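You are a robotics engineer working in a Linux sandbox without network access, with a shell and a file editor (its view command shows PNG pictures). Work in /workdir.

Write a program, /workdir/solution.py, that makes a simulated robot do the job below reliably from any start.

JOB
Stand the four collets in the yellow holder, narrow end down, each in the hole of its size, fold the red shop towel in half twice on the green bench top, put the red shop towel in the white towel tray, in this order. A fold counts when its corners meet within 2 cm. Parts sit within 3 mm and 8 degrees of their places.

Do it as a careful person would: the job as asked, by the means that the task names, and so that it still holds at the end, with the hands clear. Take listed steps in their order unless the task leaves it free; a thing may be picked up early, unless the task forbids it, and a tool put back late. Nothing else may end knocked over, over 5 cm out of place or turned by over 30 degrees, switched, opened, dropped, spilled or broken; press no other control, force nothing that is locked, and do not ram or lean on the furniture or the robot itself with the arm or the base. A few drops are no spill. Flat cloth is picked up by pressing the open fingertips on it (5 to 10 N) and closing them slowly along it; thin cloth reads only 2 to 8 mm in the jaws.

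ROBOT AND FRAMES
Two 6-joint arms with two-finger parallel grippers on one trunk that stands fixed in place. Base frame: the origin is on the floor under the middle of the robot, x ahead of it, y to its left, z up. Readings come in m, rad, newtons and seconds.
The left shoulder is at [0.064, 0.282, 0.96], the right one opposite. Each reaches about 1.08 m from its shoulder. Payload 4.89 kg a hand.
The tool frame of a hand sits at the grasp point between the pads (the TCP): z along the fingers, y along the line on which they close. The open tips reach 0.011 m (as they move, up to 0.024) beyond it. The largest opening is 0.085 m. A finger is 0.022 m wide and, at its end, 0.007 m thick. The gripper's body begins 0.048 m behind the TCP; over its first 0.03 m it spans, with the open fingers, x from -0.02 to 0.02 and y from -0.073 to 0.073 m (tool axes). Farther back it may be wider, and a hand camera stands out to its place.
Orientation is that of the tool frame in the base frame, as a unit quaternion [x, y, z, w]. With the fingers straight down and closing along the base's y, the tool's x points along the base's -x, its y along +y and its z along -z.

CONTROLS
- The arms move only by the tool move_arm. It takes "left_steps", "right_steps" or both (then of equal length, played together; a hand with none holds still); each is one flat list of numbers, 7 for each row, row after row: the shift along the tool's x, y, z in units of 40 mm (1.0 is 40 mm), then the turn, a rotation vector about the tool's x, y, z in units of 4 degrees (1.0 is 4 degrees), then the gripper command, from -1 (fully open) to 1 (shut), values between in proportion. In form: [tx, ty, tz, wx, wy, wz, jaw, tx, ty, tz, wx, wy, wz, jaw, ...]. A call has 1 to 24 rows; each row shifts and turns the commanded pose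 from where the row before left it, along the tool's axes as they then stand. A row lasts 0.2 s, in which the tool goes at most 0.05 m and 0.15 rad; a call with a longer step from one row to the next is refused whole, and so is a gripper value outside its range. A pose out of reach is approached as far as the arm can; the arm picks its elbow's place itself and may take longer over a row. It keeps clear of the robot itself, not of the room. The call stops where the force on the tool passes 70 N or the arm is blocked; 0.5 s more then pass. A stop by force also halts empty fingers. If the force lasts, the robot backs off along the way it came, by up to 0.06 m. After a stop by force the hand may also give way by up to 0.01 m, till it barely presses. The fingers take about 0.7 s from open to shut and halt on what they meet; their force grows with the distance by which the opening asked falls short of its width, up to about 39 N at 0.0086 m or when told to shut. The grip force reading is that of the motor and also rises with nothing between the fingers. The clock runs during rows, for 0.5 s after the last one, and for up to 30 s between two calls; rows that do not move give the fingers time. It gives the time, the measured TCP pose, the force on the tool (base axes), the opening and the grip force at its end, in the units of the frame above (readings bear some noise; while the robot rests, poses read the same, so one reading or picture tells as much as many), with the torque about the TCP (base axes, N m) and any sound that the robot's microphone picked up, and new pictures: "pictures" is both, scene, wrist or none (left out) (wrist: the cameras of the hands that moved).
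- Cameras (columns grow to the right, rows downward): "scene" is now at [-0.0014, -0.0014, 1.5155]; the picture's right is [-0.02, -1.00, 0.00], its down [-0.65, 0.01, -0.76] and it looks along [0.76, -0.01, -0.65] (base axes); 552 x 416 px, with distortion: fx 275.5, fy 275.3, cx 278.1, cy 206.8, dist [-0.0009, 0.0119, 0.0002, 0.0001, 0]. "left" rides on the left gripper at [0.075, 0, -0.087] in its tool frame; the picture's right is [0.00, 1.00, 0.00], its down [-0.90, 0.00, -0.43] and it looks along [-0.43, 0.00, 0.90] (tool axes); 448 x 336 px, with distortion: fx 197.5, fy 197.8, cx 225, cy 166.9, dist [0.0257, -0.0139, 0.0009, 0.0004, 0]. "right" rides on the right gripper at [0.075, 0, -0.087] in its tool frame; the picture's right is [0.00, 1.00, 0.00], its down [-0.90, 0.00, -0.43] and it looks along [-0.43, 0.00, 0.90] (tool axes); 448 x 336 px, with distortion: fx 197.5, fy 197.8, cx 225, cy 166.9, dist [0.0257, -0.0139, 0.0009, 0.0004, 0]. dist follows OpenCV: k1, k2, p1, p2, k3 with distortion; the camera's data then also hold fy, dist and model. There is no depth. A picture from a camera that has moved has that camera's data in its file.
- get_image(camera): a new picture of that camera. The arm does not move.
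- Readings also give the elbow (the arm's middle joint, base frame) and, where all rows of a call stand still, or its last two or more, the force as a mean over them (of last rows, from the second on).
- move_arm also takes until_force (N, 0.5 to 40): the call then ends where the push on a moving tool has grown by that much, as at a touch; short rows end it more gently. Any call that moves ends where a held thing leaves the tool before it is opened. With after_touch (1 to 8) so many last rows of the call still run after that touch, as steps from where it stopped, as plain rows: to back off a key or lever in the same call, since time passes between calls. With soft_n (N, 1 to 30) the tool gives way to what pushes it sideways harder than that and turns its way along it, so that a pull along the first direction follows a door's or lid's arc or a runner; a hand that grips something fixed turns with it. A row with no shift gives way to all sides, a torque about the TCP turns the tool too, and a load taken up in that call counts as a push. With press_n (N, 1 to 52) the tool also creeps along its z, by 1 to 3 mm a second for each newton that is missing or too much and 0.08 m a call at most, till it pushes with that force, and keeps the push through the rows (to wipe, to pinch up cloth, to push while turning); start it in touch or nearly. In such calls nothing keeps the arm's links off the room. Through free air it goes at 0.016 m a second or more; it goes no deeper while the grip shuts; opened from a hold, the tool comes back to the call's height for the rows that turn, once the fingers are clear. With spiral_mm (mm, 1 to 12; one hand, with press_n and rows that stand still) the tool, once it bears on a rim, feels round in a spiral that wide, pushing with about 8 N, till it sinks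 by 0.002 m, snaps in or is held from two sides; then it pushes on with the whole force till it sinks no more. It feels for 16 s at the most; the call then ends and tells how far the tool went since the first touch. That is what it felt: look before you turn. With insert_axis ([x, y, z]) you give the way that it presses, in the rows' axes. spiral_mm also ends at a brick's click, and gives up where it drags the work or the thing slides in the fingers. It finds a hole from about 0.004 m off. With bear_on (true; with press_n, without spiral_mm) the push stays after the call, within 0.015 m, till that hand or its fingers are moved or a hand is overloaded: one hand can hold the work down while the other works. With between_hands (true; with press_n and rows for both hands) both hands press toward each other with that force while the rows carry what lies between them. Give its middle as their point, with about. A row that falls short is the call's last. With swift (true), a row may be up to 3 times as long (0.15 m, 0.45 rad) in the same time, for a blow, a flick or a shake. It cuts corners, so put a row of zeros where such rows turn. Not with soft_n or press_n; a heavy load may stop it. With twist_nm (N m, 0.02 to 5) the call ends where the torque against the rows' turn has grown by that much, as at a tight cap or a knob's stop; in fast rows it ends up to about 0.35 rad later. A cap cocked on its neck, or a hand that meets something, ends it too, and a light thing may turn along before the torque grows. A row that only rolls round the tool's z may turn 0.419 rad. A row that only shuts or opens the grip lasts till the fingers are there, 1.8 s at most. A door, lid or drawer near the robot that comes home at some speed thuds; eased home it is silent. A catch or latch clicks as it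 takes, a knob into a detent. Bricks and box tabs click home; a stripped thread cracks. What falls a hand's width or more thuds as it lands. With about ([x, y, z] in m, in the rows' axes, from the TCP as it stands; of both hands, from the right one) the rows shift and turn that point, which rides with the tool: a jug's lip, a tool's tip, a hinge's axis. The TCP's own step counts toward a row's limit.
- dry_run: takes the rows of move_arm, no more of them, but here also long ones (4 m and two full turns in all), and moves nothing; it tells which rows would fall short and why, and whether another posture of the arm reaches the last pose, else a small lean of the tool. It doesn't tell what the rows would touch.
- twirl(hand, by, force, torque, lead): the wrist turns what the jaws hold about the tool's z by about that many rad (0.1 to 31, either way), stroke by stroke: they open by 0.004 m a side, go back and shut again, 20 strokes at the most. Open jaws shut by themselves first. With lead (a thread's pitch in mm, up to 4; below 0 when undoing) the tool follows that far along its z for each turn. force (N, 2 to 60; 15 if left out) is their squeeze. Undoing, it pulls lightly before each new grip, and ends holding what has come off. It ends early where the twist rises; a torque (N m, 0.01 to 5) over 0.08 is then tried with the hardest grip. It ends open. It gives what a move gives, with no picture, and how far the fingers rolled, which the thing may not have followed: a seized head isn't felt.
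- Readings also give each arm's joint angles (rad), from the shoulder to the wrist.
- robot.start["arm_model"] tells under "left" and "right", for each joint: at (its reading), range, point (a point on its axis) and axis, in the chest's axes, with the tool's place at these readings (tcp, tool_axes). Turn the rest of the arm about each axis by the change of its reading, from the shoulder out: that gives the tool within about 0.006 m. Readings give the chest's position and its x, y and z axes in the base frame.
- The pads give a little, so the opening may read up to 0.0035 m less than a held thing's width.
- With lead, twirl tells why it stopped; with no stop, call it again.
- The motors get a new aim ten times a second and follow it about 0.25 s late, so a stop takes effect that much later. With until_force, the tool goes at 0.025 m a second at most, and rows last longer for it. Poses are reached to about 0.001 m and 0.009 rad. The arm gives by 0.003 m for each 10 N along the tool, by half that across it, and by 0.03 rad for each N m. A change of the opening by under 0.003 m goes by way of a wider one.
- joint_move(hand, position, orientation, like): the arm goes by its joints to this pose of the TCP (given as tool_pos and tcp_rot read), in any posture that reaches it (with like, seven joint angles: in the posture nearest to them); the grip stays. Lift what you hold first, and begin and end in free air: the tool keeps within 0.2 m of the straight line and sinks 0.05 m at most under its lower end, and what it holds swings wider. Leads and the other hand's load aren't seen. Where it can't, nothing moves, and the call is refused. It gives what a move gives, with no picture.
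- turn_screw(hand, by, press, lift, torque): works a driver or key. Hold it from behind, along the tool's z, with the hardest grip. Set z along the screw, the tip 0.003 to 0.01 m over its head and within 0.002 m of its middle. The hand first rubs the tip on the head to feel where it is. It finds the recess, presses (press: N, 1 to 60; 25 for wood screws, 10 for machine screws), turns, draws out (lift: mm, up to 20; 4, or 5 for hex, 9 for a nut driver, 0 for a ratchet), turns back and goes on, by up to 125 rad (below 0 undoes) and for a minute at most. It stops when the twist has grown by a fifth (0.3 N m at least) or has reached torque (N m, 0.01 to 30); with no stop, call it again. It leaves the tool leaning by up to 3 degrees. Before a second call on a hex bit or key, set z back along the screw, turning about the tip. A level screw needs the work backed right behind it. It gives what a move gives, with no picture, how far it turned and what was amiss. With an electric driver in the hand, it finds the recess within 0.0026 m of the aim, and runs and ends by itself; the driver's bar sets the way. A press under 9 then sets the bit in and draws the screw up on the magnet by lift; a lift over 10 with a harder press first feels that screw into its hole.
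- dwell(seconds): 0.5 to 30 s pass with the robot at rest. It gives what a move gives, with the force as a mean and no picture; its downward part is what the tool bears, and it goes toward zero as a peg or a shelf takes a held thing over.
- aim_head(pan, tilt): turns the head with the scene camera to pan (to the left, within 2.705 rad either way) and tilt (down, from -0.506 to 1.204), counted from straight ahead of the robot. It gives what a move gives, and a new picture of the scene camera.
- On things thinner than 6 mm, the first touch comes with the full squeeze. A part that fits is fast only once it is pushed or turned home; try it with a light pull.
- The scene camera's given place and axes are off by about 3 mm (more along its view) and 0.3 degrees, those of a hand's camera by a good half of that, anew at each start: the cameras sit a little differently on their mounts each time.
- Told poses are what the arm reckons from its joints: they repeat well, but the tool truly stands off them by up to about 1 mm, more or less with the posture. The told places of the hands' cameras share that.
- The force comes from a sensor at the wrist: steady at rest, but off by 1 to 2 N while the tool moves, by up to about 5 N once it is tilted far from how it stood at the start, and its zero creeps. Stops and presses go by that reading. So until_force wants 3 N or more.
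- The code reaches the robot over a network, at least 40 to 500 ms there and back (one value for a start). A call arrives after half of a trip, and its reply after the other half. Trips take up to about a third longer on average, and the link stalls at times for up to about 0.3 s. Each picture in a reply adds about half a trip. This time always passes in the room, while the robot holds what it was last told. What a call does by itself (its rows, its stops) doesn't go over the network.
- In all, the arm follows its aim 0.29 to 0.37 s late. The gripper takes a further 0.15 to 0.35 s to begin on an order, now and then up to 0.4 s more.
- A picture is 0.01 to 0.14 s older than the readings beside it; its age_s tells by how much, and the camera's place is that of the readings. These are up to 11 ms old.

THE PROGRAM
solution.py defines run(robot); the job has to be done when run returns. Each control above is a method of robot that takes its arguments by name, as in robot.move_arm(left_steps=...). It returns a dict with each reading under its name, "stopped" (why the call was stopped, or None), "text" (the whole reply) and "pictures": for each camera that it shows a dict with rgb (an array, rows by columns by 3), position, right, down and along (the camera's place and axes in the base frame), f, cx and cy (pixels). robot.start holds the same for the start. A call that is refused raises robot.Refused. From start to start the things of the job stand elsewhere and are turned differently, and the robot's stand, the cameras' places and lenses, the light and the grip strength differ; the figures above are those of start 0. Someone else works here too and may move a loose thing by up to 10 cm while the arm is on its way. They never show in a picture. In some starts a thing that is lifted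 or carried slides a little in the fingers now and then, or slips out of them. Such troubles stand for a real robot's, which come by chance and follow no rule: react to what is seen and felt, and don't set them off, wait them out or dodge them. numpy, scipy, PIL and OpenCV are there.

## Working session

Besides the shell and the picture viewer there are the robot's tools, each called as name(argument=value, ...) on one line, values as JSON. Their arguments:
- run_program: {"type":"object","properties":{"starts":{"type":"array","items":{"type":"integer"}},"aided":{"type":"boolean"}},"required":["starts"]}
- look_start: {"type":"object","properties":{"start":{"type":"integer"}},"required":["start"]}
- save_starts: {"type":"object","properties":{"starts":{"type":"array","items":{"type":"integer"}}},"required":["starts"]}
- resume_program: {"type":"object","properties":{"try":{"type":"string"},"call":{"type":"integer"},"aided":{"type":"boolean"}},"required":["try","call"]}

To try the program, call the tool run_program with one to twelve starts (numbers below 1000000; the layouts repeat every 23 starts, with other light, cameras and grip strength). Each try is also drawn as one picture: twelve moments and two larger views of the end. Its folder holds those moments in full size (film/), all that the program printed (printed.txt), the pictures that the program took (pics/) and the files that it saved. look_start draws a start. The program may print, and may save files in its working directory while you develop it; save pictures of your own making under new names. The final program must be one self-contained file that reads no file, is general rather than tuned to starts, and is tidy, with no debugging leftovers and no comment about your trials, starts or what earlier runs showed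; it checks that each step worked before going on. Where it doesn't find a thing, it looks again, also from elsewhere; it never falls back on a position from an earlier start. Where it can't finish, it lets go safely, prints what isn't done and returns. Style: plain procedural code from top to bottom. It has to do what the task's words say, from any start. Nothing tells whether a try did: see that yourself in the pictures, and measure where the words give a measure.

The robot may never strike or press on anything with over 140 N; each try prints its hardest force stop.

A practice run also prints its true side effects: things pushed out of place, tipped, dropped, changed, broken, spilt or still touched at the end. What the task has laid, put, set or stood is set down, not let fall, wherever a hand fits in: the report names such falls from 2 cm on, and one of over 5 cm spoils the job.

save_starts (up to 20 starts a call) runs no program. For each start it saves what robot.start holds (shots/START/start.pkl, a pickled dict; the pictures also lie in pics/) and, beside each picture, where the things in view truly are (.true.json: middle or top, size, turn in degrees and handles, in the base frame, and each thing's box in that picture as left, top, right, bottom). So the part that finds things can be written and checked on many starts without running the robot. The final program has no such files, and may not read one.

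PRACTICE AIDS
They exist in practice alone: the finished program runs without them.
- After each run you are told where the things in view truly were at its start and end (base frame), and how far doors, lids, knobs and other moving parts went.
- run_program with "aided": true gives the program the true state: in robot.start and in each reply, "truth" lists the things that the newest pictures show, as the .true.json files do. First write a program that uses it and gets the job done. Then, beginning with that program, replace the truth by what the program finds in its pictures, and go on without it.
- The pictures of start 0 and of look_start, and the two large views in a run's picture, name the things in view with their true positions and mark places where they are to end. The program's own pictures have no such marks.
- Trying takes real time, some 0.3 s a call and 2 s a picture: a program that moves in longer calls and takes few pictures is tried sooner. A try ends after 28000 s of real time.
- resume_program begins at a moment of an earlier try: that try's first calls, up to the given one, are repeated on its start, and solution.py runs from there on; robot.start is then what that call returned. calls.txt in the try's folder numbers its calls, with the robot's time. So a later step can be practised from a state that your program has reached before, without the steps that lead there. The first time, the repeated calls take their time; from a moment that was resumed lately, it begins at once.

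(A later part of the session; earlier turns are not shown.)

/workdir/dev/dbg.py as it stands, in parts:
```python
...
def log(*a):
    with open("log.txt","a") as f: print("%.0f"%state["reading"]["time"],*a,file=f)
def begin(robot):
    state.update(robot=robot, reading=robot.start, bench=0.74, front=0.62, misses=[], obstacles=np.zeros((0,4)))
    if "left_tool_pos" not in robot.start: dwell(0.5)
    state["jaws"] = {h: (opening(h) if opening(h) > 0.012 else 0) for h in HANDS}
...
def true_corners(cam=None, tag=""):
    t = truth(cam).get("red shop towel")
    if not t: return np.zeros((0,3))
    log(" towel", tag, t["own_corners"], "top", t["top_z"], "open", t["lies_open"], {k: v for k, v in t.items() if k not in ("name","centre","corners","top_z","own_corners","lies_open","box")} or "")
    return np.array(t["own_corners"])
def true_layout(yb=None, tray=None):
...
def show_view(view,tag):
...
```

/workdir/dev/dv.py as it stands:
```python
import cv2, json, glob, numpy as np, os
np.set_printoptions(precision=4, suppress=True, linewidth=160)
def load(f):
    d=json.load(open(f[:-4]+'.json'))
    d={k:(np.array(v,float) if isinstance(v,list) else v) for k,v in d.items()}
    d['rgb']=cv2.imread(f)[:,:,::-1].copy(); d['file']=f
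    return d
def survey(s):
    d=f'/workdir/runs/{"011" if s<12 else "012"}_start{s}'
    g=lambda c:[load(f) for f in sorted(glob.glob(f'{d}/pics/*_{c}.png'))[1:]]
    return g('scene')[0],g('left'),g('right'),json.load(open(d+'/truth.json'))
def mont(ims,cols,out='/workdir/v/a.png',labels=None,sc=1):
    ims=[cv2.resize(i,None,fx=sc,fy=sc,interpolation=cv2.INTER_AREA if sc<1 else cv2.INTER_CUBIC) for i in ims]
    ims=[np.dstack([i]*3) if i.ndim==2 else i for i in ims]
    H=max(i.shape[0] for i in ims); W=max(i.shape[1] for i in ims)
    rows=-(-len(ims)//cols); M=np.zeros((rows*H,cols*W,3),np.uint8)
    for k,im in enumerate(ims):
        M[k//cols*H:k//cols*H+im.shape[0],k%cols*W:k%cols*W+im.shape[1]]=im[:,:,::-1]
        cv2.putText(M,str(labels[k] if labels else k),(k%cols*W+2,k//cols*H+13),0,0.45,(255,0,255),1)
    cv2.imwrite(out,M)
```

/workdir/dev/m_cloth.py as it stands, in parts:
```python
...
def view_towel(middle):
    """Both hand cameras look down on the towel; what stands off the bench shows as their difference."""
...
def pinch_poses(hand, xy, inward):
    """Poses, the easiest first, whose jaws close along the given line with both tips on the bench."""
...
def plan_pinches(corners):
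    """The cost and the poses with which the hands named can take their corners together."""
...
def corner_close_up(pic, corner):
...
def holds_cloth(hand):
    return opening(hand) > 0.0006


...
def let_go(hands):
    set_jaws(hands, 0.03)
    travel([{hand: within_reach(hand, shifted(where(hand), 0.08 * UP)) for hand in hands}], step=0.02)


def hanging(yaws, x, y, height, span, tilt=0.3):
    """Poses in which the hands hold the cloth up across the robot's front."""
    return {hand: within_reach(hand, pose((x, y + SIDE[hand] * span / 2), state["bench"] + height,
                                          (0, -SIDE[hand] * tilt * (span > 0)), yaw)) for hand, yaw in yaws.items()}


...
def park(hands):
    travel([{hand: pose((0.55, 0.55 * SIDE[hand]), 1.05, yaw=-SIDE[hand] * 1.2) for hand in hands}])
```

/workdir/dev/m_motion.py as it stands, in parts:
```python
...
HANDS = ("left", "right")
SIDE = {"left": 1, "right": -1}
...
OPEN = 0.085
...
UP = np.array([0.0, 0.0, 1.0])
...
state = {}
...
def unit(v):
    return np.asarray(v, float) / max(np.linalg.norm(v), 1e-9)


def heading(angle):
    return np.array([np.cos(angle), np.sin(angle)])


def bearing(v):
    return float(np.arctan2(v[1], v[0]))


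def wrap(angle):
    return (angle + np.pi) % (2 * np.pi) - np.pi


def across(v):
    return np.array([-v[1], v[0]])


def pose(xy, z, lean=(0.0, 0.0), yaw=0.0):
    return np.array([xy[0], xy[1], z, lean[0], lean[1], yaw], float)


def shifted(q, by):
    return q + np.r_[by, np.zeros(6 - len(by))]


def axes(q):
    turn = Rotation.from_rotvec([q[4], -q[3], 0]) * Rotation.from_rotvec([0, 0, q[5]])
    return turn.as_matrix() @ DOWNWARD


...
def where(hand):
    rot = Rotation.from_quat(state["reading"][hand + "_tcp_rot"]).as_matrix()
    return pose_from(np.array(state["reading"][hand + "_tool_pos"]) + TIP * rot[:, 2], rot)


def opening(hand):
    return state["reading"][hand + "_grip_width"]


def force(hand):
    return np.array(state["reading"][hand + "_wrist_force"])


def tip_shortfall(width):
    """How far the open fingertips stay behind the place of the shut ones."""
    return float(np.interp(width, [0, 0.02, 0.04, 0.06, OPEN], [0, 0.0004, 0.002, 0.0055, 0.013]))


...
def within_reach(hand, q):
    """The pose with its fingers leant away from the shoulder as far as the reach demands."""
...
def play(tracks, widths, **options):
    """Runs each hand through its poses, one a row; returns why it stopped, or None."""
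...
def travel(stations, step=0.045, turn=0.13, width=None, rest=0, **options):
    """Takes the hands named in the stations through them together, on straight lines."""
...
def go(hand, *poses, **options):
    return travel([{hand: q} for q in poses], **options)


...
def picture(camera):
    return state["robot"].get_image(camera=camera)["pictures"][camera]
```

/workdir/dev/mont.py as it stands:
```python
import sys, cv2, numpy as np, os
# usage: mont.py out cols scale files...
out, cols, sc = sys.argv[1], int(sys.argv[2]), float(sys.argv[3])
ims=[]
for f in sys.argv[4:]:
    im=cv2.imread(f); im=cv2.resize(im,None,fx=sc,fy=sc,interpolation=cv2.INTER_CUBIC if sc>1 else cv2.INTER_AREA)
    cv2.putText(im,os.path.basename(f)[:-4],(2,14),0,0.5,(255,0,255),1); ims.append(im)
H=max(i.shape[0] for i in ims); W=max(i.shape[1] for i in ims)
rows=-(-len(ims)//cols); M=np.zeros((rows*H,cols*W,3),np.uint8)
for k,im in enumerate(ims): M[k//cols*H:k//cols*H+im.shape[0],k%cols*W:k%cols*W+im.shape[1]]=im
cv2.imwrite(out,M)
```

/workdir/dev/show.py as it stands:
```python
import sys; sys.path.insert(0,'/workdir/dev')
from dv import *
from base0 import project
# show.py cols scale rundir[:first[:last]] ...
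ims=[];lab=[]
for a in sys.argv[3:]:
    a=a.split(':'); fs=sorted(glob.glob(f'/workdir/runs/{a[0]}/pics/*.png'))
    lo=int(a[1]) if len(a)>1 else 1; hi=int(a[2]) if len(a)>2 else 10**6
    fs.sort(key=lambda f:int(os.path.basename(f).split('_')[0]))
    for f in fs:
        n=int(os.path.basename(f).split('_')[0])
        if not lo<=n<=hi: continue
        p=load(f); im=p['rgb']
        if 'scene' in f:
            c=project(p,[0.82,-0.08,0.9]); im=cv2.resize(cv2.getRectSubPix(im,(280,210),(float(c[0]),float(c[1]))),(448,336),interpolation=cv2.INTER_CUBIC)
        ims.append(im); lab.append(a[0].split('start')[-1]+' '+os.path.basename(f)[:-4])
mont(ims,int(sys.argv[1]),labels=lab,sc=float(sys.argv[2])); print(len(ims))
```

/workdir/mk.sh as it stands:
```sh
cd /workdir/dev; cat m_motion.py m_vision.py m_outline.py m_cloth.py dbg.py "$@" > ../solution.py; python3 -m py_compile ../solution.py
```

View /workdir/v/a.png

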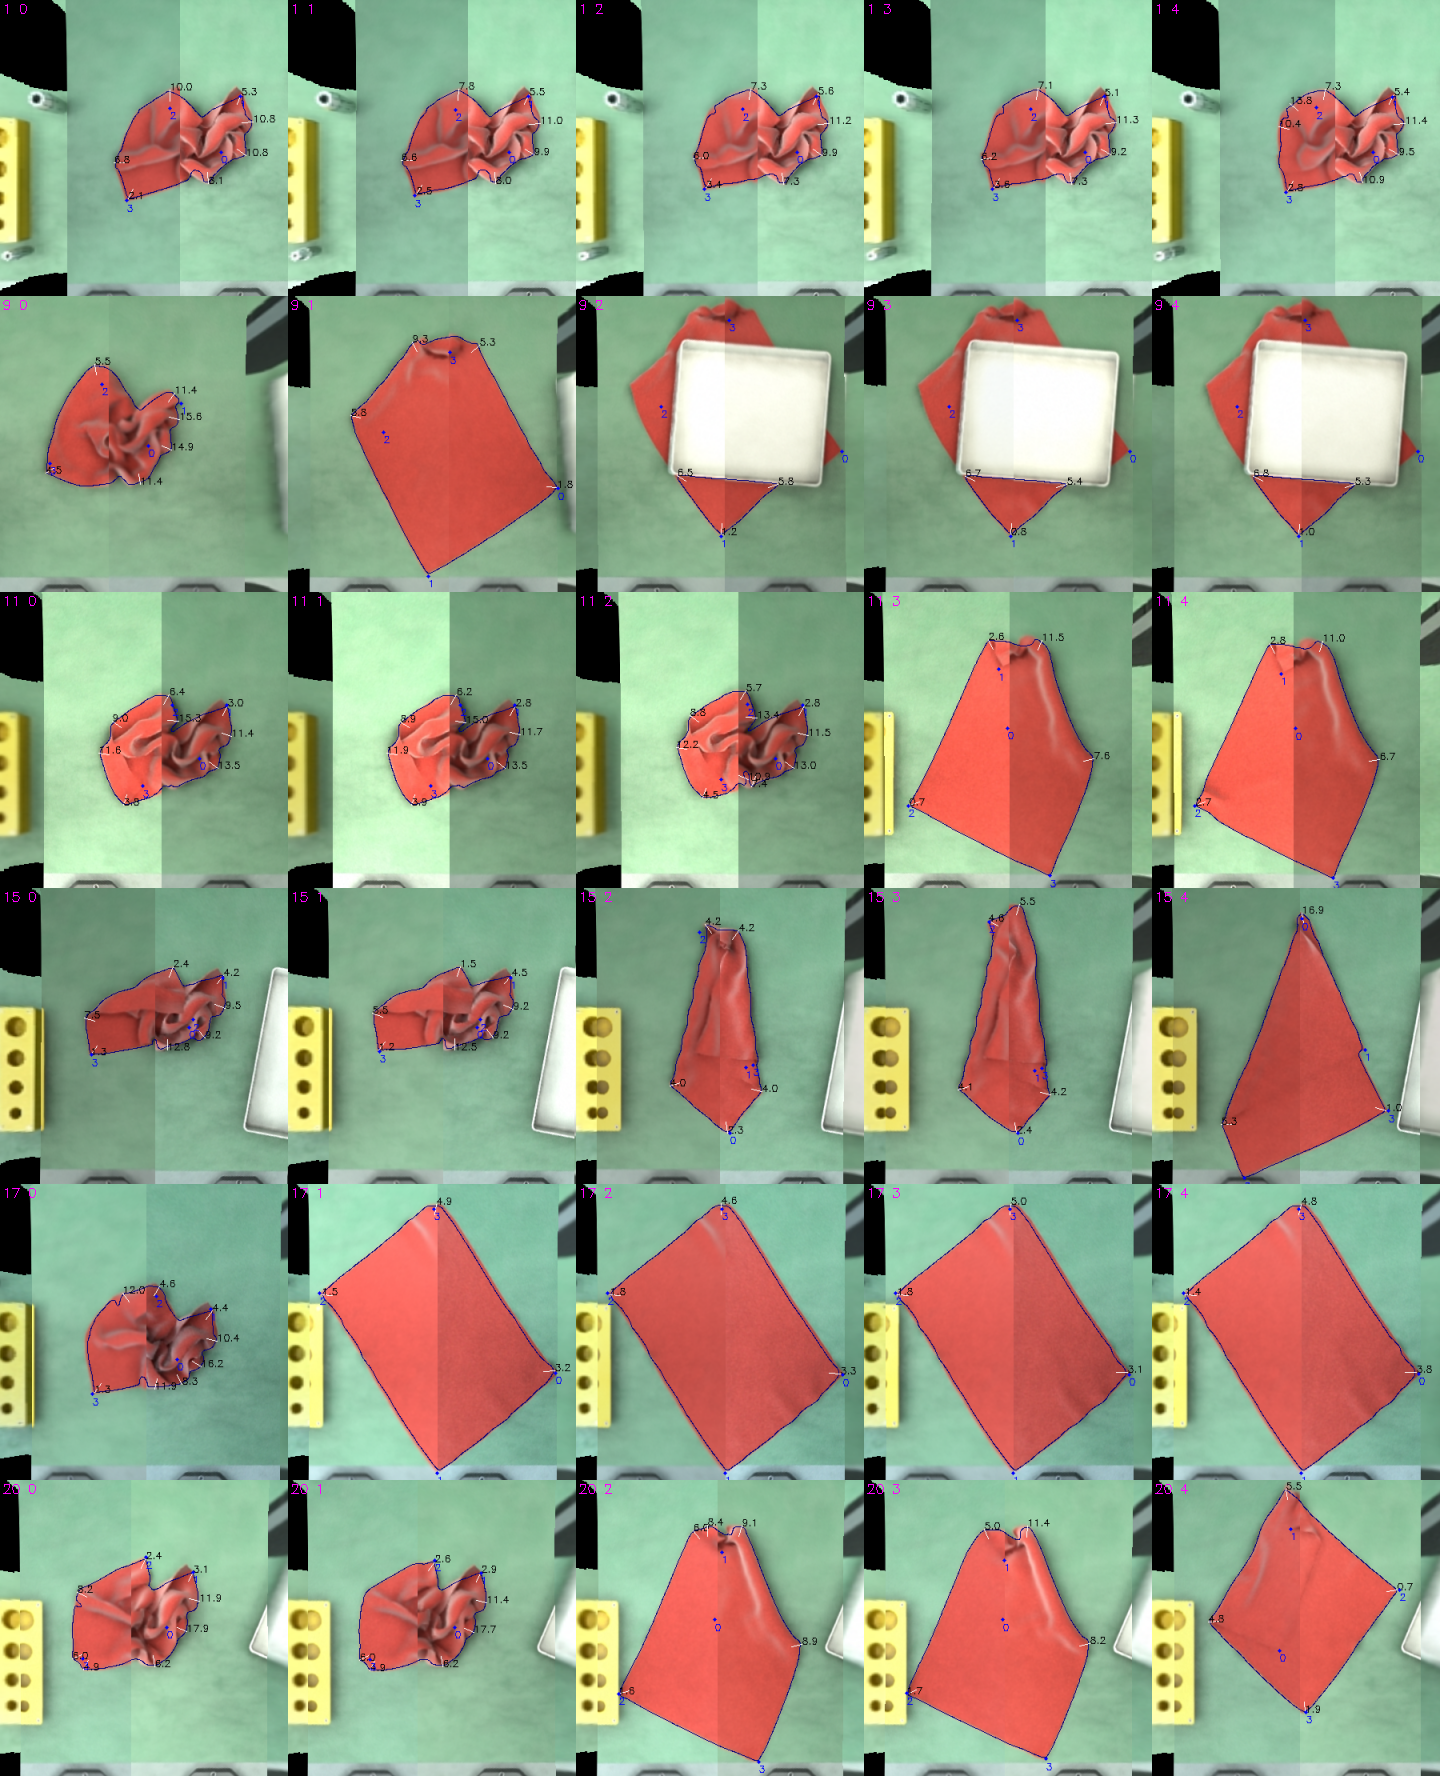

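```bash
cd /workdir; for s in 1 9 11 15 17 20; do echo $s; grep pinch runs/020_start$s/log.txt | sed 's/array//'; done; python3 dev/show.py 5 0.8 020_start9:30
```

```text
1
22 pinch right [0.768 0.031] (([0.766, 0.031]), 93) False [0.786 0.021 0.741 0.    0.    1.072] 0.0004 0.0
44 pinch right [0.777 0.031] (([0.774, 0.031]), 91) False [ 0.794  0.021  0.741 -0.     0.004  1.031] 0.0 0.1
58 pinch right [ 0.964 -0.182] None False [ 0.954 -0.177  0.803  0.105  0.232  1.128] 0.0851 0.0
82 pinch left [0.843 0.053] (([0.845, 0.049]), 146) False [0.847 0.028 0.744 0.006 0.002 0.088] 0.0 33.1
9
23 pinch left [0.809 0.186] (([0.813, 0.19 ]), 104) True [ 0.824  0.171  0.742 -0.002 -0.001  0.543] 0.002 35.9
68 pinch right [ 0.782 -0.233] (([ 0.782, -0.236]), 90) True [ 0.785 -0.214  0.744  0.004 -0.004 -0.078] 0.0028 31.6
117 pinch right [ 0.694 -0.   ] (([ 0.691, -0.001]), 91) False [ 0.714 -0.002  0.742  0.003 -0.     1.472] 0.0 28.5
138 pinch right [ 0.694 -0.003] (([ 0.691, -0.003]), 88) False [ 0.714 -0.004  0.741  0.001  0.001  1.509] 0.0 29.1
11
13 pinch right [ 0.927 -0.155] None False [ 0.919 -0.15   0.799 -0.001  0.002  1.036] 0.0851 0.0
34 pinch right [0.741 0.04 ] (([0.74 , 0.048]), 106) False [ 0.76   0.04   0.742 -0.004  0.002  1.245] 0.0 34.4
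56 pinch right [ 0.927 -0.156] (([ 0.94 , -0.136]), 94) True [ 0.92  -0.134  0.742  0.006  0.006  1.033] 0.0017 42.9
96 pinch right [0.742 0.187] (([0.738, 0.189]), 85) False [0.745 0.169 0.746 0.407 0.302 0.634] 0.0 34.8
15
21 pinch left [0.829 0.184] (([0.83 , 0.187]), 91) False [ 0.848  0.173  0.741  0.006  0.001 -2.229] 0.0 34.1
48 pinch right [0.994 0.031] (([0.993, 0.027]), 97) True [ 0.972  0.034  0.748  0.369  0.659 -2.072] 0.0016 41.8
93 pinch left [0.682 0.069] (([0.681, 0.069]), 88) True [ 0.703  0.073  0.742 -0.003  0.005 -1.424] 0.0013 0.0
133 pinch left [0.682 0.068] (([0.681, 0.069]), 98) True [ 0.703  0.072  0.742  0.006  0.    -1.399] 0.0013 42.1
17
24 pinch right [0.75  0.004] (([0.747, 0.004]), 91) True [ 0.765 -0.009  0.741  0.     0.     0.92 ] 0.0016 42.7
69 pinch right [ 0.791 -0.318] (([ 0.784, -0.325]), 89) False [ 0.785 -0.302  0.742  0.006  0.     0.06 ] 0.0 34.3
95 pinch right [ 0.786 -0.313] (([ 0.782, -0.321]), 98) False [ 0.783 -0.299  0.741  0.006  0.002 -0.036] 0.0 34.5
121 pinch right [ 0.787 -0.312] (([ 0.782, -0.319]), 95) False [ 0.784 -0.298  0.741  0.006 -0.006 -0.004] 0.0 34.9
20
28 pinch right [0.993 0.022] (([0.996, 0.018]), 83) False [ 0.977  0.028  0.749  0.368  0.659 -2.077] 0.0 17.3
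57 pinch right [ 0.968 -0.066] (([ 0.971, -0.066]), 131) True [ 0.957 -0.05   0.746  0.182  0.335  1.083] 0.0027 3.8
107 pinch left [1.046 0.076] (([1.043, 0.081]), 128) True [ 1.027  0.068  0.749  0.551 -0.524  2.378] 0.0015 0.0
162 pinch left [1.049 0.07 ] (([1.044, 0.079]), 129) True [ 1.026  0.068  0.749  0.503 -0.561  2.29 ] 0.0019 21.6
13
```

View /workdir/v/a.png

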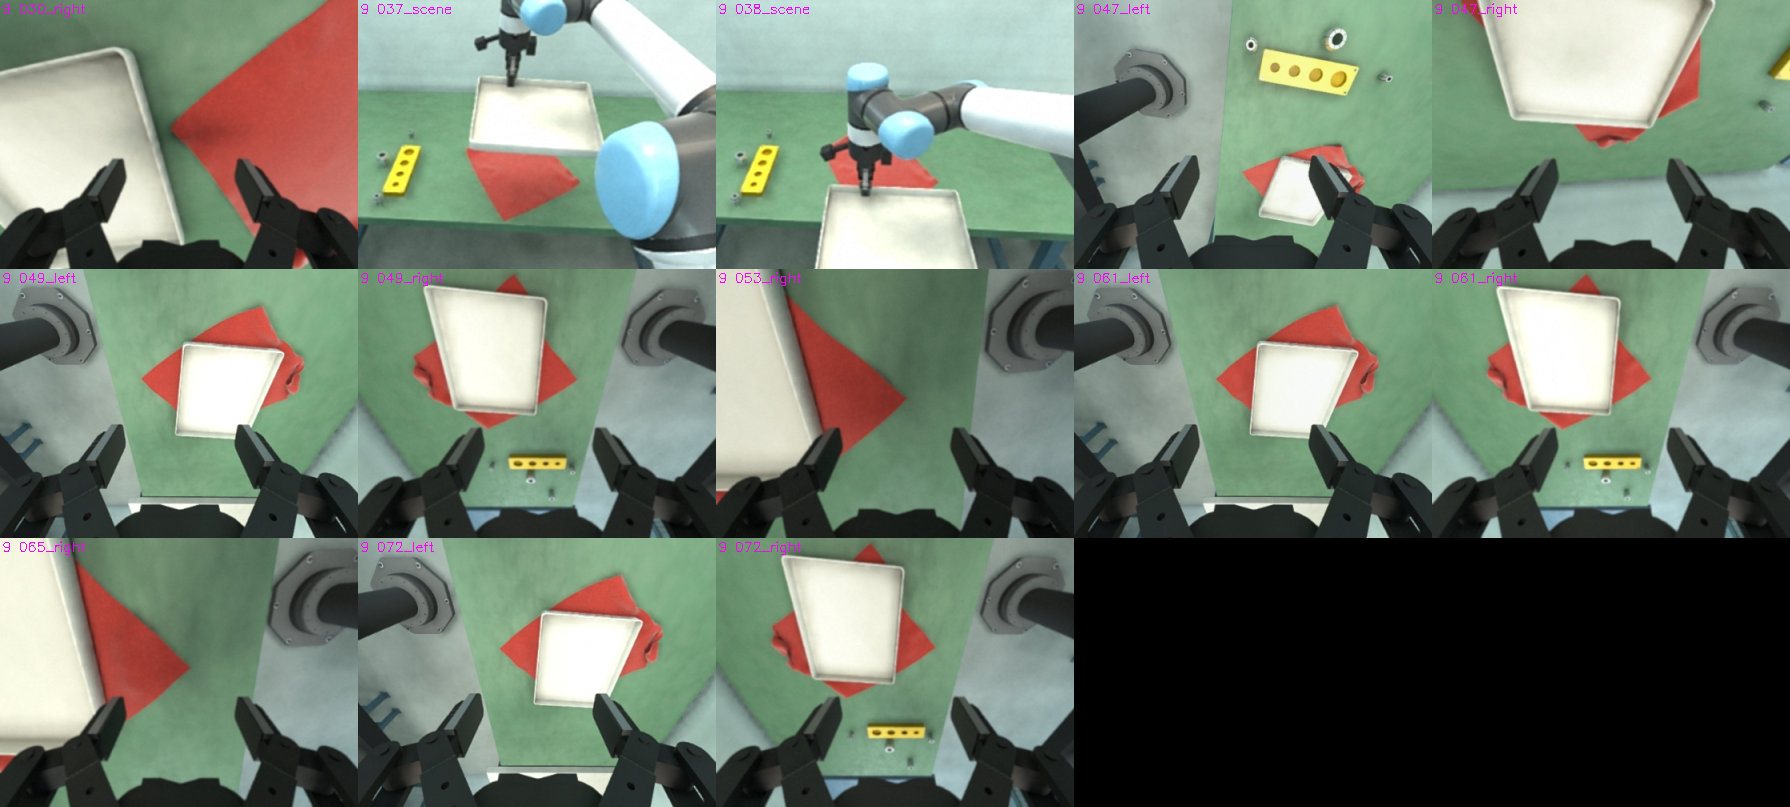

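```bash
cd /workdir; cat runs/020_start17/log.txt | grep -n "view 1" ; awk '$2>40 && $2<72' runs/020_start17/calls.txt | tr '\n' ';'; awk '$2>40 && $2<60' runs/020_start9/calls.txt | tr '\n' ';';  grep "view 1" runs/020_start9/log.txt
cat > dev/e12.py <<'EOF'
def scoop2(hand, q, spot, inward, width, follow, press, n=7, stages=False):
    way = across(heading(q[5])); way = way * np.sign(way @ inward)
    low = pose(spot - way * width / 2, q[2] - tip_shortfall(width), q[3:5], q[5])
    go(hand, shifted(low, 0.015 * UP), width=width, rest=1)
    go(hand, shifted(low, -0.008 * UP), step=0.0025, until_force=4)
    widths = [width] * 2 + list(np.linspace(width, 0, n+1)[1:]) + [0] * 4
    here = where(hand); t0=state["reading"]["time"]
    track = [shifted(here, follow*way * (width - lagging) / 2) for lagging in [width] + widths[:-1]]
    cuts=[0,2,5,7,len(widths)] if stages else [0,len(widths)]
    for a,b in zip(cuts,cuts[1:]):
        r=play({hand: track[a:b]}, {hand: widths[a:b]}, press_n=press, insert_axis=(axes(here).T @ -UP).tolist(), pictures="wrist")
        crop(hand)
    log("scoop",width,follow,press,"z",round(here[2],4),round(where(hand)[2],4),r,round(state["reading"]["time"]-t0,1),opening(hand),state["reading"][hand+"_grip_force"],force(hand))
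CROPS=[]
def crop(hand):
    CROPS.append(state["reading"]["pictures"][hand]["rgb"][150:240,165:285,::-1])
    c=CROPS+[CROPS[0]*0]*(-len(CROPS)%6)
    cv2.imwrite("crops.png",cv2.resize(np.vstack([np.hstack(c[i:i+6]) for i in range(0,len(c),6)]),None,fx=2.5,fy=2.5,interpolation=cv2.INTER_CUBIC))
def run(robot):
    begin(robot); hand="right"
    c={"tip":np.array([0.645,-0.001]),"inward":unit([1,-0.25])}
    for bite,width,follow,press in ((0.022,0.036,1,7),(0.022,0.036,0,7),(0.03,0.042,1,7),(0.03,0.042,0,7),(0.04,0.05,1,7)):
        q=pinch_poses(hand,c["tip"]+0.01*c["inward"],c["inward"])[0][1]
        park(["left"]) if not CROPS else 0
        go(hand,shifted(q,0.06*UP),width=OPEN,rest=2)
        c=corner_close_up(picture(hand),c) or c; log(c); true_corners(hand)
        scoop2(hand,q,c["tip"]+bite*c["inward"],c["inward"],width,follow,press,stages=True)
        q=where(hand); go(hand,shifted(q,0.03*UP),step=0.015,pictures="wrist"); crop(hand); log("lift",opening(hand),where(hand)); true_corners()
        go(hand,shifted(q,0.004*UP),step=0.015); let_go([hand]); go(hand,shifted(q,0.02*UP),width=0.06,pictures="wrist"); crop(hand)
EOF
sh mk.sh e12.py
```

```text
6:52  view 1 area 0.1115 [([0.934, 0.118], 1.5, 2.3), ([0.791, -0.318], 3.2, 3.9)]
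14 40.8 s move_arm;15 42.3 s move_arm;16 44.2 s move_arm;17 46.3 s move_arm;18 48.0 s move_arm;19 52.1 s move_arm;20 56.5 s move_arm;21 60.2 s move_arm;22 60.6 s get_image;23 63.1 s move_arm;24 65.5 s move_arm;25 69.3 s move_arm;26 71.6 s move_arm;15 40.3 s move_arm;16 42.1 s move_arm;17 43.8 s move_arm;18 45.3 s move_arm;19 49.2 s move_arm;20 52.9 s move_arm;21 56.3 s move_arm;53  view 1 area 0.1007 [([0.782, -0.233], 1.8, 1.3)]
```

resume_program(try="runs/020_start9", call=20, aided=true)

```text
start 9: the program ran to its end; ended at 157 s after 71 calls; force stops 0; side effects: none; picture: runs/021_start9/film.png
truly, at the start (base frame, m): large collet middle [0.827, 0.424, 0.763], turned 132.0 degrees; medium collet middle [0.733, 0.582, 0.76], turned -113.0 degrees; small collet middle [0.661, 0.385, 0.757], turned 69.0 degrees; tiny collet middle [0.981, 0.372, 0.756], turned 125.0 degrees; red shop towel middle [0.878, 0.044, 0.757], its own corners [[0.86, -0.007, 0.741], [0.94, -0.068, 0.753], [0.976, 0.08, 0.741], [0.827, 0.178, 0.741]], 33% lying open; green bench top top [0.97, 0.05, 0.74], turned -90.0 degrees; white towel tray top [0.851, -0.362, 0.744], turned -84.0 degrees
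truly, at the end (base frame, m): large collet middle [0.827, 0.424, 0.763], turned 132.0 degrees; medium collet middle [0.733, 0.582, 0.76], turned -113.0 degrees; small collet middle [0.661, 0.385, 0.757], turned 69.0 degrees; tiny collet middle [0.981, 0.372, 0.756], turned 125.0 degrees; red shop towel middle [0.831, -0.016, 0.743], its own corners [[0.729, -0.225, 0.741], [0.643, 0.014, 0.741], [0.863, 0.106, 0.741], [0.997, -0.038, 0.742]], 81% lying open; green bench top top [0.97, 0.05, 0.74], turned -90.0 degrees; white towel tray top [0.851, -0.362, 0.744], turned -84.0 degrees; white towel tray middle [0.851, -0.362, 0.755], turned -84.0 degrees
```

```bash
cd /workdir; d=$(ls -d runs/* | tail -1); sed 's/np.float64//g;s/array//g' $d/log.txt | cut -c1-190; cp $d/crops.png v/a.png
```

```text
59 {'tip': ([ 0.645, -0.001]), 'inward': ([ 0.97 , -0.243])}
59  towel  [[0.78, -0.234, 0.741], [0.616, 0.009, 0.741], [0.886, 0.092, 0.741], [1.035, -0.032, 0.742]] top 0.766 open 0.84 
69 scoop 0.036 1 7 z 0.7405 0.7415 None 5.8 0.002 35.3 [-2.   0.4  7.2]
70 lift 0.002 [ 0.667 -0.006  0.769 -0.003 -0.002  1.324]
70  towel  [[0.777, -0.233, 0.741], [0.656, 0.001, 0.751], [0.885, 0.093, 0.741], [1.032, -0.033, 0.742]] top 0.781 open 0.81 
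77 {'index': np.int64(174), 'tip': ([0.629, 0.007]), 'inward': ([ 0.973, -0.229]), 'blunt': (0.0014835415747259648), 'angle': (1.858203443478244), 'rough': (0.0005862898818199447), 'doubt': 
77  towel  [[0.777, -0.233, 0.741], [0.629, 0.008, 0.741], [0.885, 0.093, 0.741], [1.032, -0.033, 0.742]] top 0.767 open 0.83 
88 scoop 0.036 0 7 z 0.7408 0.7417 None 6.5 0.002 35.4 [ 1.2 -0.6  6.4]
89 lift 0.002 [ 0.632  0.006  0.768 -0.002 -0.004  1.323]
89  towel  [[0.769, -0.232, 0.741], [0.633, 0.007, 0.769], [0.881, 0.095, 0.741], [1.025, -0.034, 0.742]] top 0.777 open 0.84 
96 {'index': np.int64(166), 'tip': ([0.619, 0.015]), 'inward': ([ 0.947, -0.321]), 'blunt': (0.001995047120490624), 'angle': (1.9263322585765275), 'rough': (0.0005597182673744178), 'doubt': 
96  towel  [[0.769, -0.232, 0.741], [0.618, 0.011, 0.741], [0.881, 0.095, 0.741], [1.025, -0.034, 0.742]] top 0.767 open 0.84 
106 scoop 0.042 1 7 z 0.7399 0.7414 None 6.3 0.002 35.9 [-1.1  1.   6.4]
108 lift 0.002 [ 0.649  0.005  0.768  0.001 -0.002  1.344]
108  towel  [[0.765, -0.231, 0.741], [0.648, 0.003, 0.768], [0.879, 0.096, 0.741], [1.022, -0.035, 0.742]] top 0.777 open 0.82 
115 {'index': np.int64(175), 'tip': ([ 0.622, -0.005]), 'inward': ([0.999, 0.033]), 'blunt': (0.0004850206598430336), 'angle': (2.538853626241049), 'rough': (0.0011663515121206672), 'doubt':
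115  towel  [[0.765, -0.231, 0.741], [0.636, 0.007, 0.741], [0.879, 0.096, 0.741], [1.022, -0.035, 0.742]] top 0.766 open 0.83 
130 scoop 0.042 0 7 z 0.7395 0.7413 None 11.2 0.0028 11.1 [ 1.  -1.2  8.3]
132 lift 0.0024 [ 0.631  0.003  0.768 -0.01  -0.007  1.24 ]
132  towel  [[0.738, -0.227, 0.741], [0.633, 0.008, 0.765], [0.867, 0.104, 0.741], [1.001, -0.037, 0.742]] top 0.783 open 0.82 
139 {'index': np.int64(175), 'tip': ([ 0.622, -0.005]), 'inward': ([0.999, 0.033]), 'blunt': (0.0004850206598430336), 'angle': (2.538853626241049), 'rough': (0.0011663515121206672), 'doubt':
139  towel  [[0.738, -0.227, 0.741], [0.621, 0.013, 0.741], [0.867, 0.104, 0.741], [1.001, -0.037, 0.742]] top 0.766 open 0.84 
149 scoop 0.05 1 7 z 0.7386 0.7413 None 6.2 0.0028 35.2 [-1.4 -1.7  7.6]
150 lift 0.0028 [ 0.661 -0.004  0.768 -0.003  0.006  1.599]
150  towel  [[0.729, -0.225, 0.741], [0.658, 0.02, 0.758], [0.863, 0.106, 0.741], [0.997, -0.038, 0.742]] top 0.789 open 0.79 
```

View /workdir/v/a.png

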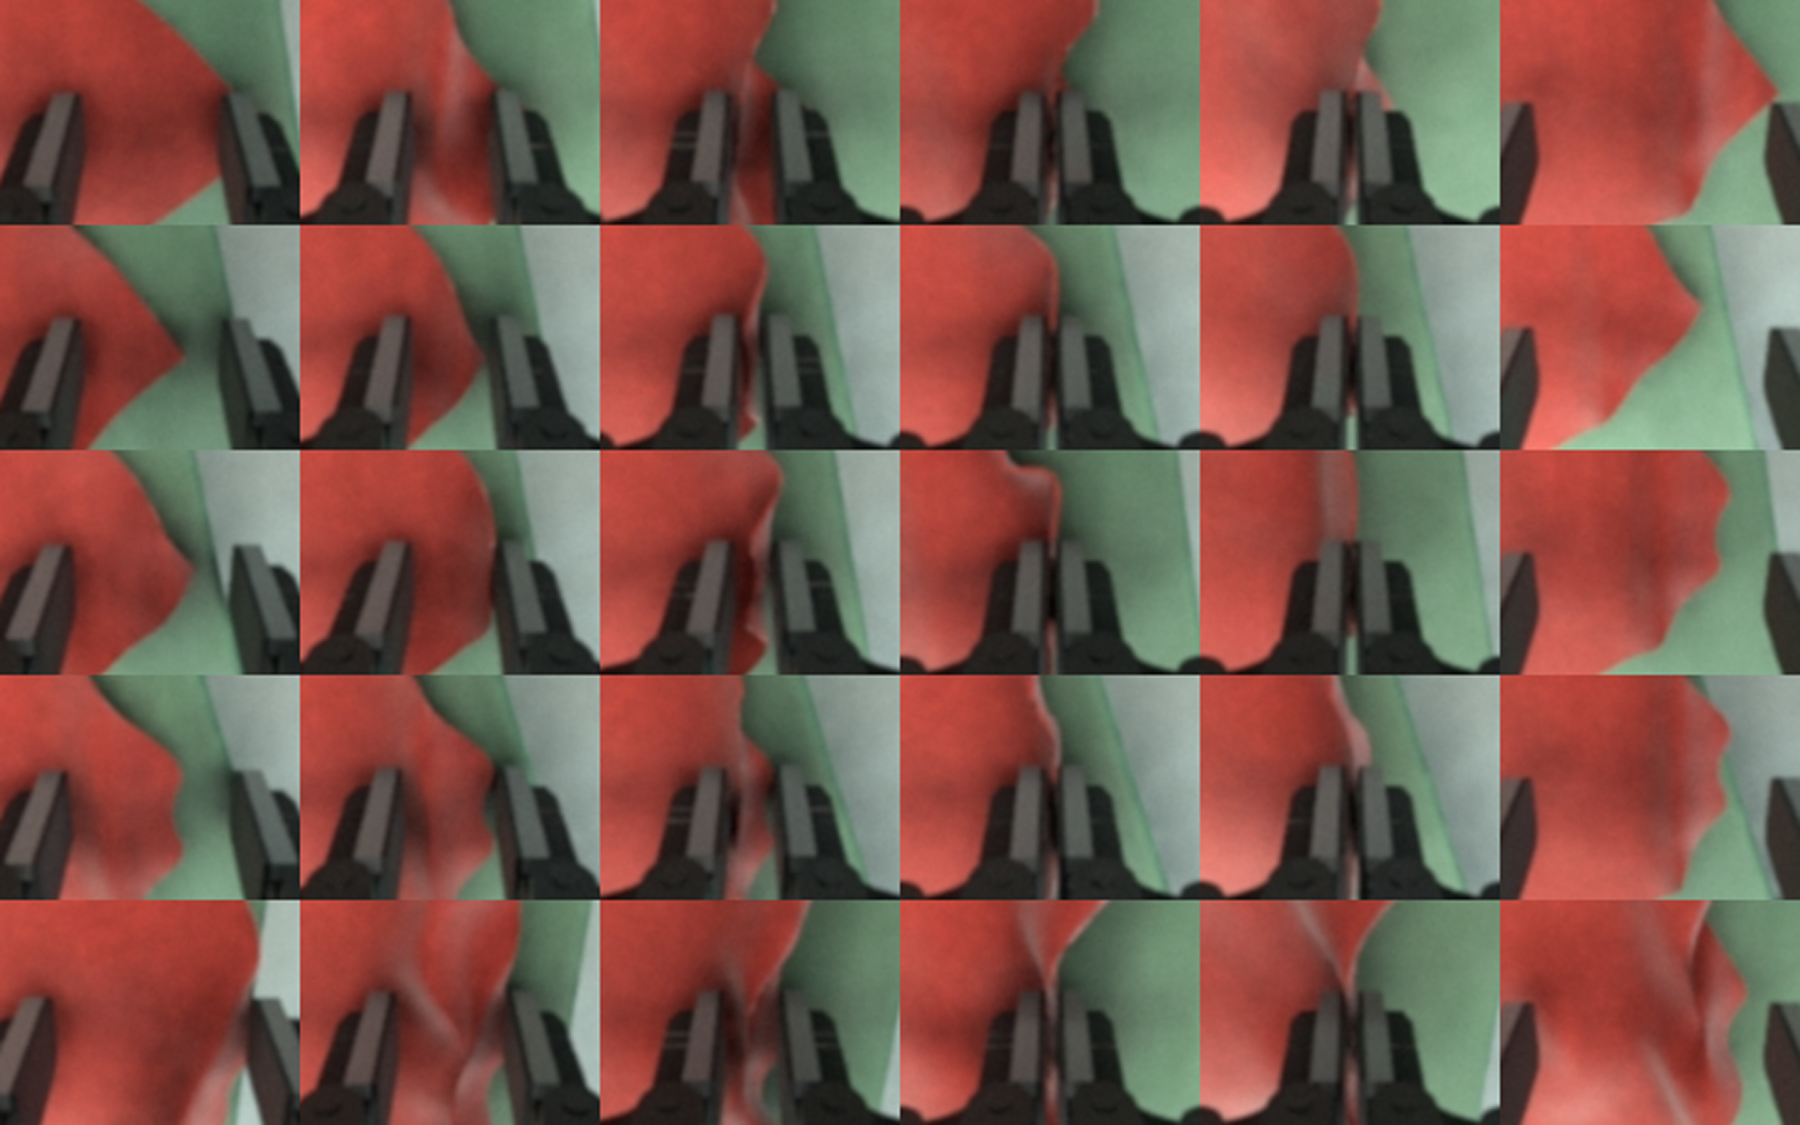

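```bash
cd /workdir; cat > dev/t2.py <<'EOF'
CROPS=[]
def crop(hand):
    CROPS.append(state["reading"]["pictures"][hand]["rgb"][130:250,145:305,::-1])
    c=CROPS+[CROPS[0]*0]*(-len(CROPS)%6)
    cv2.imwrite("crops.png",cv2.resize(np.vstack([np.hstack(c[i:i+6]) for i in range(0,len(c),6)]),None,fx=1.5,fy=1.5,interpolation=cv2.INTER_CUBIC))
def pleat(hand, q, width=0.044, press=7, n=10):
    low = shifted(q, -tip_shortfall(width)*UP)
    go(hand, shifted(low, 0.02 * UP), width=width, rest=1)
    go(hand, shifted(low, -0.008 * UP), step=0.0025, until_force=4)
    widths = [width] * 4 + list(np.linspace(width, 0, n+1)[1:]) + [0] * 5
    here = where(hand); t0=state["reading"]["time"]
    r=play({hand: [here]*len(widths)}, {hand: widths}, press_n=press, insert_axis=(axes(here).T @ -UP).tolist(), pictures="wrist")
    crop(hand)
    log("pleat",hand,q,"z",round(here[2],4),round(where(hand)[2],4),r,round(state["reading"]["time"]-t0,1),opening(hand),state["reading"][hand+"_grip_force"],force(hand))
    return holds_cloth(hand)
def fold_at(a,b,length,extra=0.04,inset=0.02):
    e=unit(a-b); best=(np.inf,None)
    for l,r in ((a-inset*e,b+inset*e),(b+inset*e,a-inset*e)):
        if l[1]<r[1]-0.05: continue
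        best=min(best,plan_pinches({h:{"tip":p-0.01*across(e),"inward":across(e)} for h,p in zip(HANDS,(l,r))}),key=lambda x:x[0])
    poses=best[1]
    travel([{hand: shifted(q, 0.06 * UP) for hand, q in poses.items()}], width=OPEN, rest=1)
    for h in HANDS: pleat(h,poses[h])
    true_corners(None,"pleated")
    held = {hand: where(hand) for hand in HANDS}
    line = held["left"][:2] - held["right"][:2]; span = np.linalg.norm(line); turn = bearing(line) - np.pi / 2
    yaws = {hand: np.pi / 2 * np.sign(wrap(q[5] - turn)) for hand, q in held.items()}
    front, lane = state["front"], state["lane"]
    H=lambda x,h:hanging(yaws,x,lane,h,span,0)
    travel([{hand: within_reach(hand, shifted(q, (length+0.02) * UP)) for hand, q in held.items()}], step=0.02, pictures="both"); true_corners(None,"up")
    mid=(held["left"][:2]+held["right"][:2])/2
    travel([{h:within_reach(h,pose(mid+(np.array([front-0.06,lane])-mid)*t+SIDE[h]*span/2*across(heading(turn*(1-t))),0.74+length+0.02,yaw=yaws[h]+turn*(1-t))) for h in HANDS} for t in np.linspace(0.2,1,5)],step=0.03)
    travel([H(front-0.06,0.03)],step=0.03,rest=3,pictures="both"); true_corners(None,"low")
    travel([H(front+0.03,0.02),H(front+length+extra-0.02,0.012)],step=0.015,pictures="both"); true_corners(None,"drawn")
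    let_go(HANDS)
def mism(C): return "d01 %.0f d03 %.0f d12 %.0f d23 %.0f d02 %.0f d13 %.0f"%tuple(1000*np.linalg.norm(C[i]-C[j]) for i,j in((0,1),(0,3),(1,2),(2,3),(0,2),(1,3)))
EOF
cat > dev/e12.py <<'EOF'
def run(robot):
    begin(robot); true_layout(-0.15,(0.771,-0.506,-90)); lane=state["lane"]
    C=true_corners("left")[:,:2]
    u=(C[2]-C[1])/2
    fold_at(C[1]+u,C[0]+u,0.2)
    view=view_towel((0.76,lane)); show_view(view,1); C=true_corners(); log(mism(C)); C=C[:,:2]
    m=C.mean(0); d=across(unit(C[0]+C[3]-C[1]-C[2])); d*=np.sign(d[0])
    L=np.percentile((view["rim"]-m)@d,85); log(L)
    fold_at(m,m+L*d,0.14,0.06)
    view=view_towel((0.76,lane)); show_view(view,2); C=true_corners(); log(mism(C))
EOF
sh mk.sh t2.py e12.py; cat > L.sh <<'EOF'
d=${1:-$(ls -d /workdir/runs/* | tail -1)}; echo $d; sed 's/np.float64//g;s/array//g' $d/log.txt | cut -c1-${2:-220}
EOF
```

```text
(no output)
```

resume_program(try="runs/020_start17", call=20, aided=true)

```text
start 17: the program ran to its end; ended at 166 s after 31 calls; force stops 0; side effects: none; picture: runs/022_start17/film.png
truly, at the start (base frame, m): large collet middle [0.753, 0.214, 0.763], turned 171.0 degrees; medium collet middle [0.768, 0.426, 0.76], turned 85.0 degrees; small collet middle [0.858, 0.199, 0.757], turned 27.0 degrees; tiny collet middle [0.953, 0.193, 0.756], turned -96.0 degrees; red shop towel middle [0.836, -0.11, 0.758], its own corners [[0.812, -0.151, 0.741], [0.906, -0.213, 0.776], [0.931, -0.112, 0.741], [0.747, 0.008, 0.741]], 30% lying open; green bench top top [0.97, -0.15, 0.74], turned -90.0 degrees; white towel tray top [0.771, -0.506, 0.744], turned -90.0 degrees
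truly, at the end (base frame, m): large collet middle [0.753, 0.214, 0.763], turned 171.0 degrees; small collet middle [0.858, 0.199, 0.757], turned 27.0 degrees; tiny collet middle [0.953, 0.193, 0.756], turned -96.0 degrees; red shop towel middle [0.711, -0.101, 0.755], its own corners [[0.647, -0.039, 0.741], [0.695, -0.036, 0.751], [0.633, -0.024, 0.742], [0.648, -0.035, 0.742]], 20% lying open; green bench top top [0.97, -0.15, 0.74], turned -90.0 degrees; white towel tray top [0.771, -0.506, 0.744], turned -90.0 degrees
```

```bash
cd /workdir; sh L.sh; d=$(ls -d runs/* | tail -1); python3 dev/mont.py v/a.png 4 0.9 $(ls -v $d/pics/*scene.png | tail -6) $d/ov_*.png
```

```text
/workdir/runs/022_start17
56 gap -0.389 0.12000000000000002 lane -0.08999999999999997
56  towel  [[0.787, -0.32, 0.741], [0.599, -0.098, 0.74], [0.936, 0.123, 0.741], [1.094, -0.092, 0.753]] top 0.755 open 0.94 
78 pleat left [ 0.78  -0.003  0.74   0.    -0.    -0.868] z 0.7394 0.7414 None 11.7 0.0024 42.3 [-0.3 -0.1  6.4]
90 pleat right [ 0.943 -0.194  0.741  0.081 -0.095  2.273] z 0.7411 0.743 None 7.0 0.0024 42.8 [-1.6 -0.9  7.1]
90  towel pleated [[0.806, -0.316, 0.741], [0.613, -0.092, 0.741], [0.917, 0.125, 0.741], [1.085, -0.1, 0.753]] top 0.757 open 0.89 
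94  towel up [[0.943, -0.203, 0.769], [0.765, 0.023, 0.77], [0.778, 0.019, 0.771], [0.96, -0.191, 0.781]] top 0.976 open 0.08 
101  towel low [[0.543, -0.221, 0.582], [0.569, 0.066, 0.578], [0.571, 0.051, 0.58], [0.578, -0.225, 0.597]] top 0.787 open 0.08 
107  towel drawn [[0.653, -0.223, 0.741], [0.652, 0.073, 0.741], [0.662, 0.061, 0.741], [0.669, -0.233, 0.741]] top 0.768 open 0.49 
113  towel 1 [[0.653, -0.223, 0.741], [0.652, 0.072, 0.741], [0.662, 0.061, 0.741], [0.669, -0.233, 0.741]] top 0.76 open 0.5 
113  view 1 area 0.0595 [([0.856, 0.058], 1.7, 2.7), ([0.658, 0.07], 2.0, 3.1), ([0.855, -0.23], 2.6, 3.2)]
113  towel  [[0.653, -0.223, 0.741], [0.652, 0.072, 0.741], [0.662, 0.061, 0.741], [0.669, -0.233, 0.741]] top 0.76 open 0.5 
113 d01 295 d03 19 d12 15 d23 294 d02 284 d13 305
113 0.1941456232872285
130 pleat left [ 0.679 -0.08   0.743  0.25   0.003  0.014] z 0.7432 0.744 None 7.4 0.0027 42.8 [0.2 0.5 6.3]
146 pleat right [ 0.833 -0.078  0.741 -0.125 -0.002  0.014] z 0.7405 0.7425 None 10.3 0.0048 11.8 [ 0.  -0.7  7.4]
146  towel pleated [[0.65, -0.211, 0.741], [0.632, 0.042, 0.742], [0.635, 0.029, 0.741], [0.668, -0.226, 0.741]] top 0.766 open 0.45 
149  towel up [[0.635, -0.095, 0.782], [0.636, -0.085, 0.78], [0.632, -0.092, 0.791], [0.657, -0.08, 0.759]] top 0.925 open 0.08 
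154  towel low [[0.663, -0.013, 0.782], [0.734, -0.01, 0.81], [0.652, -0.001, 0.808], [0.689, -0.012, 0.764]] top 0.917 open 0.08 
158  towel drawn [[0.659, -0.012, 0.779], [0.737, -0.017, 0.804], [0.651, -0.001, 0.804], [0.687, -0.012, 0.76]] top 0.914 open 0.09 
166  towel 2 [[0.647, -0.039, 0.741], [0.695, -0.036, 0.751], [0.633, -0.024, 0.742], [0.648, -0.035, 0.742]] top 0.793 open 0.2 
166  view 2 area 0.0246 [([0.634, -0.024], 1.4, 3.4)]
166  towel  [[0.647, -0.039, 0.741], [0.695, -0.036, 0.751], [0.633, -0.024, 0.742], [0.648, -0.035, 0.742]] top 0.793 open 0.2 
166 d01 49 d03 4 d12 64 d23 19 d02 21 d13 48
```

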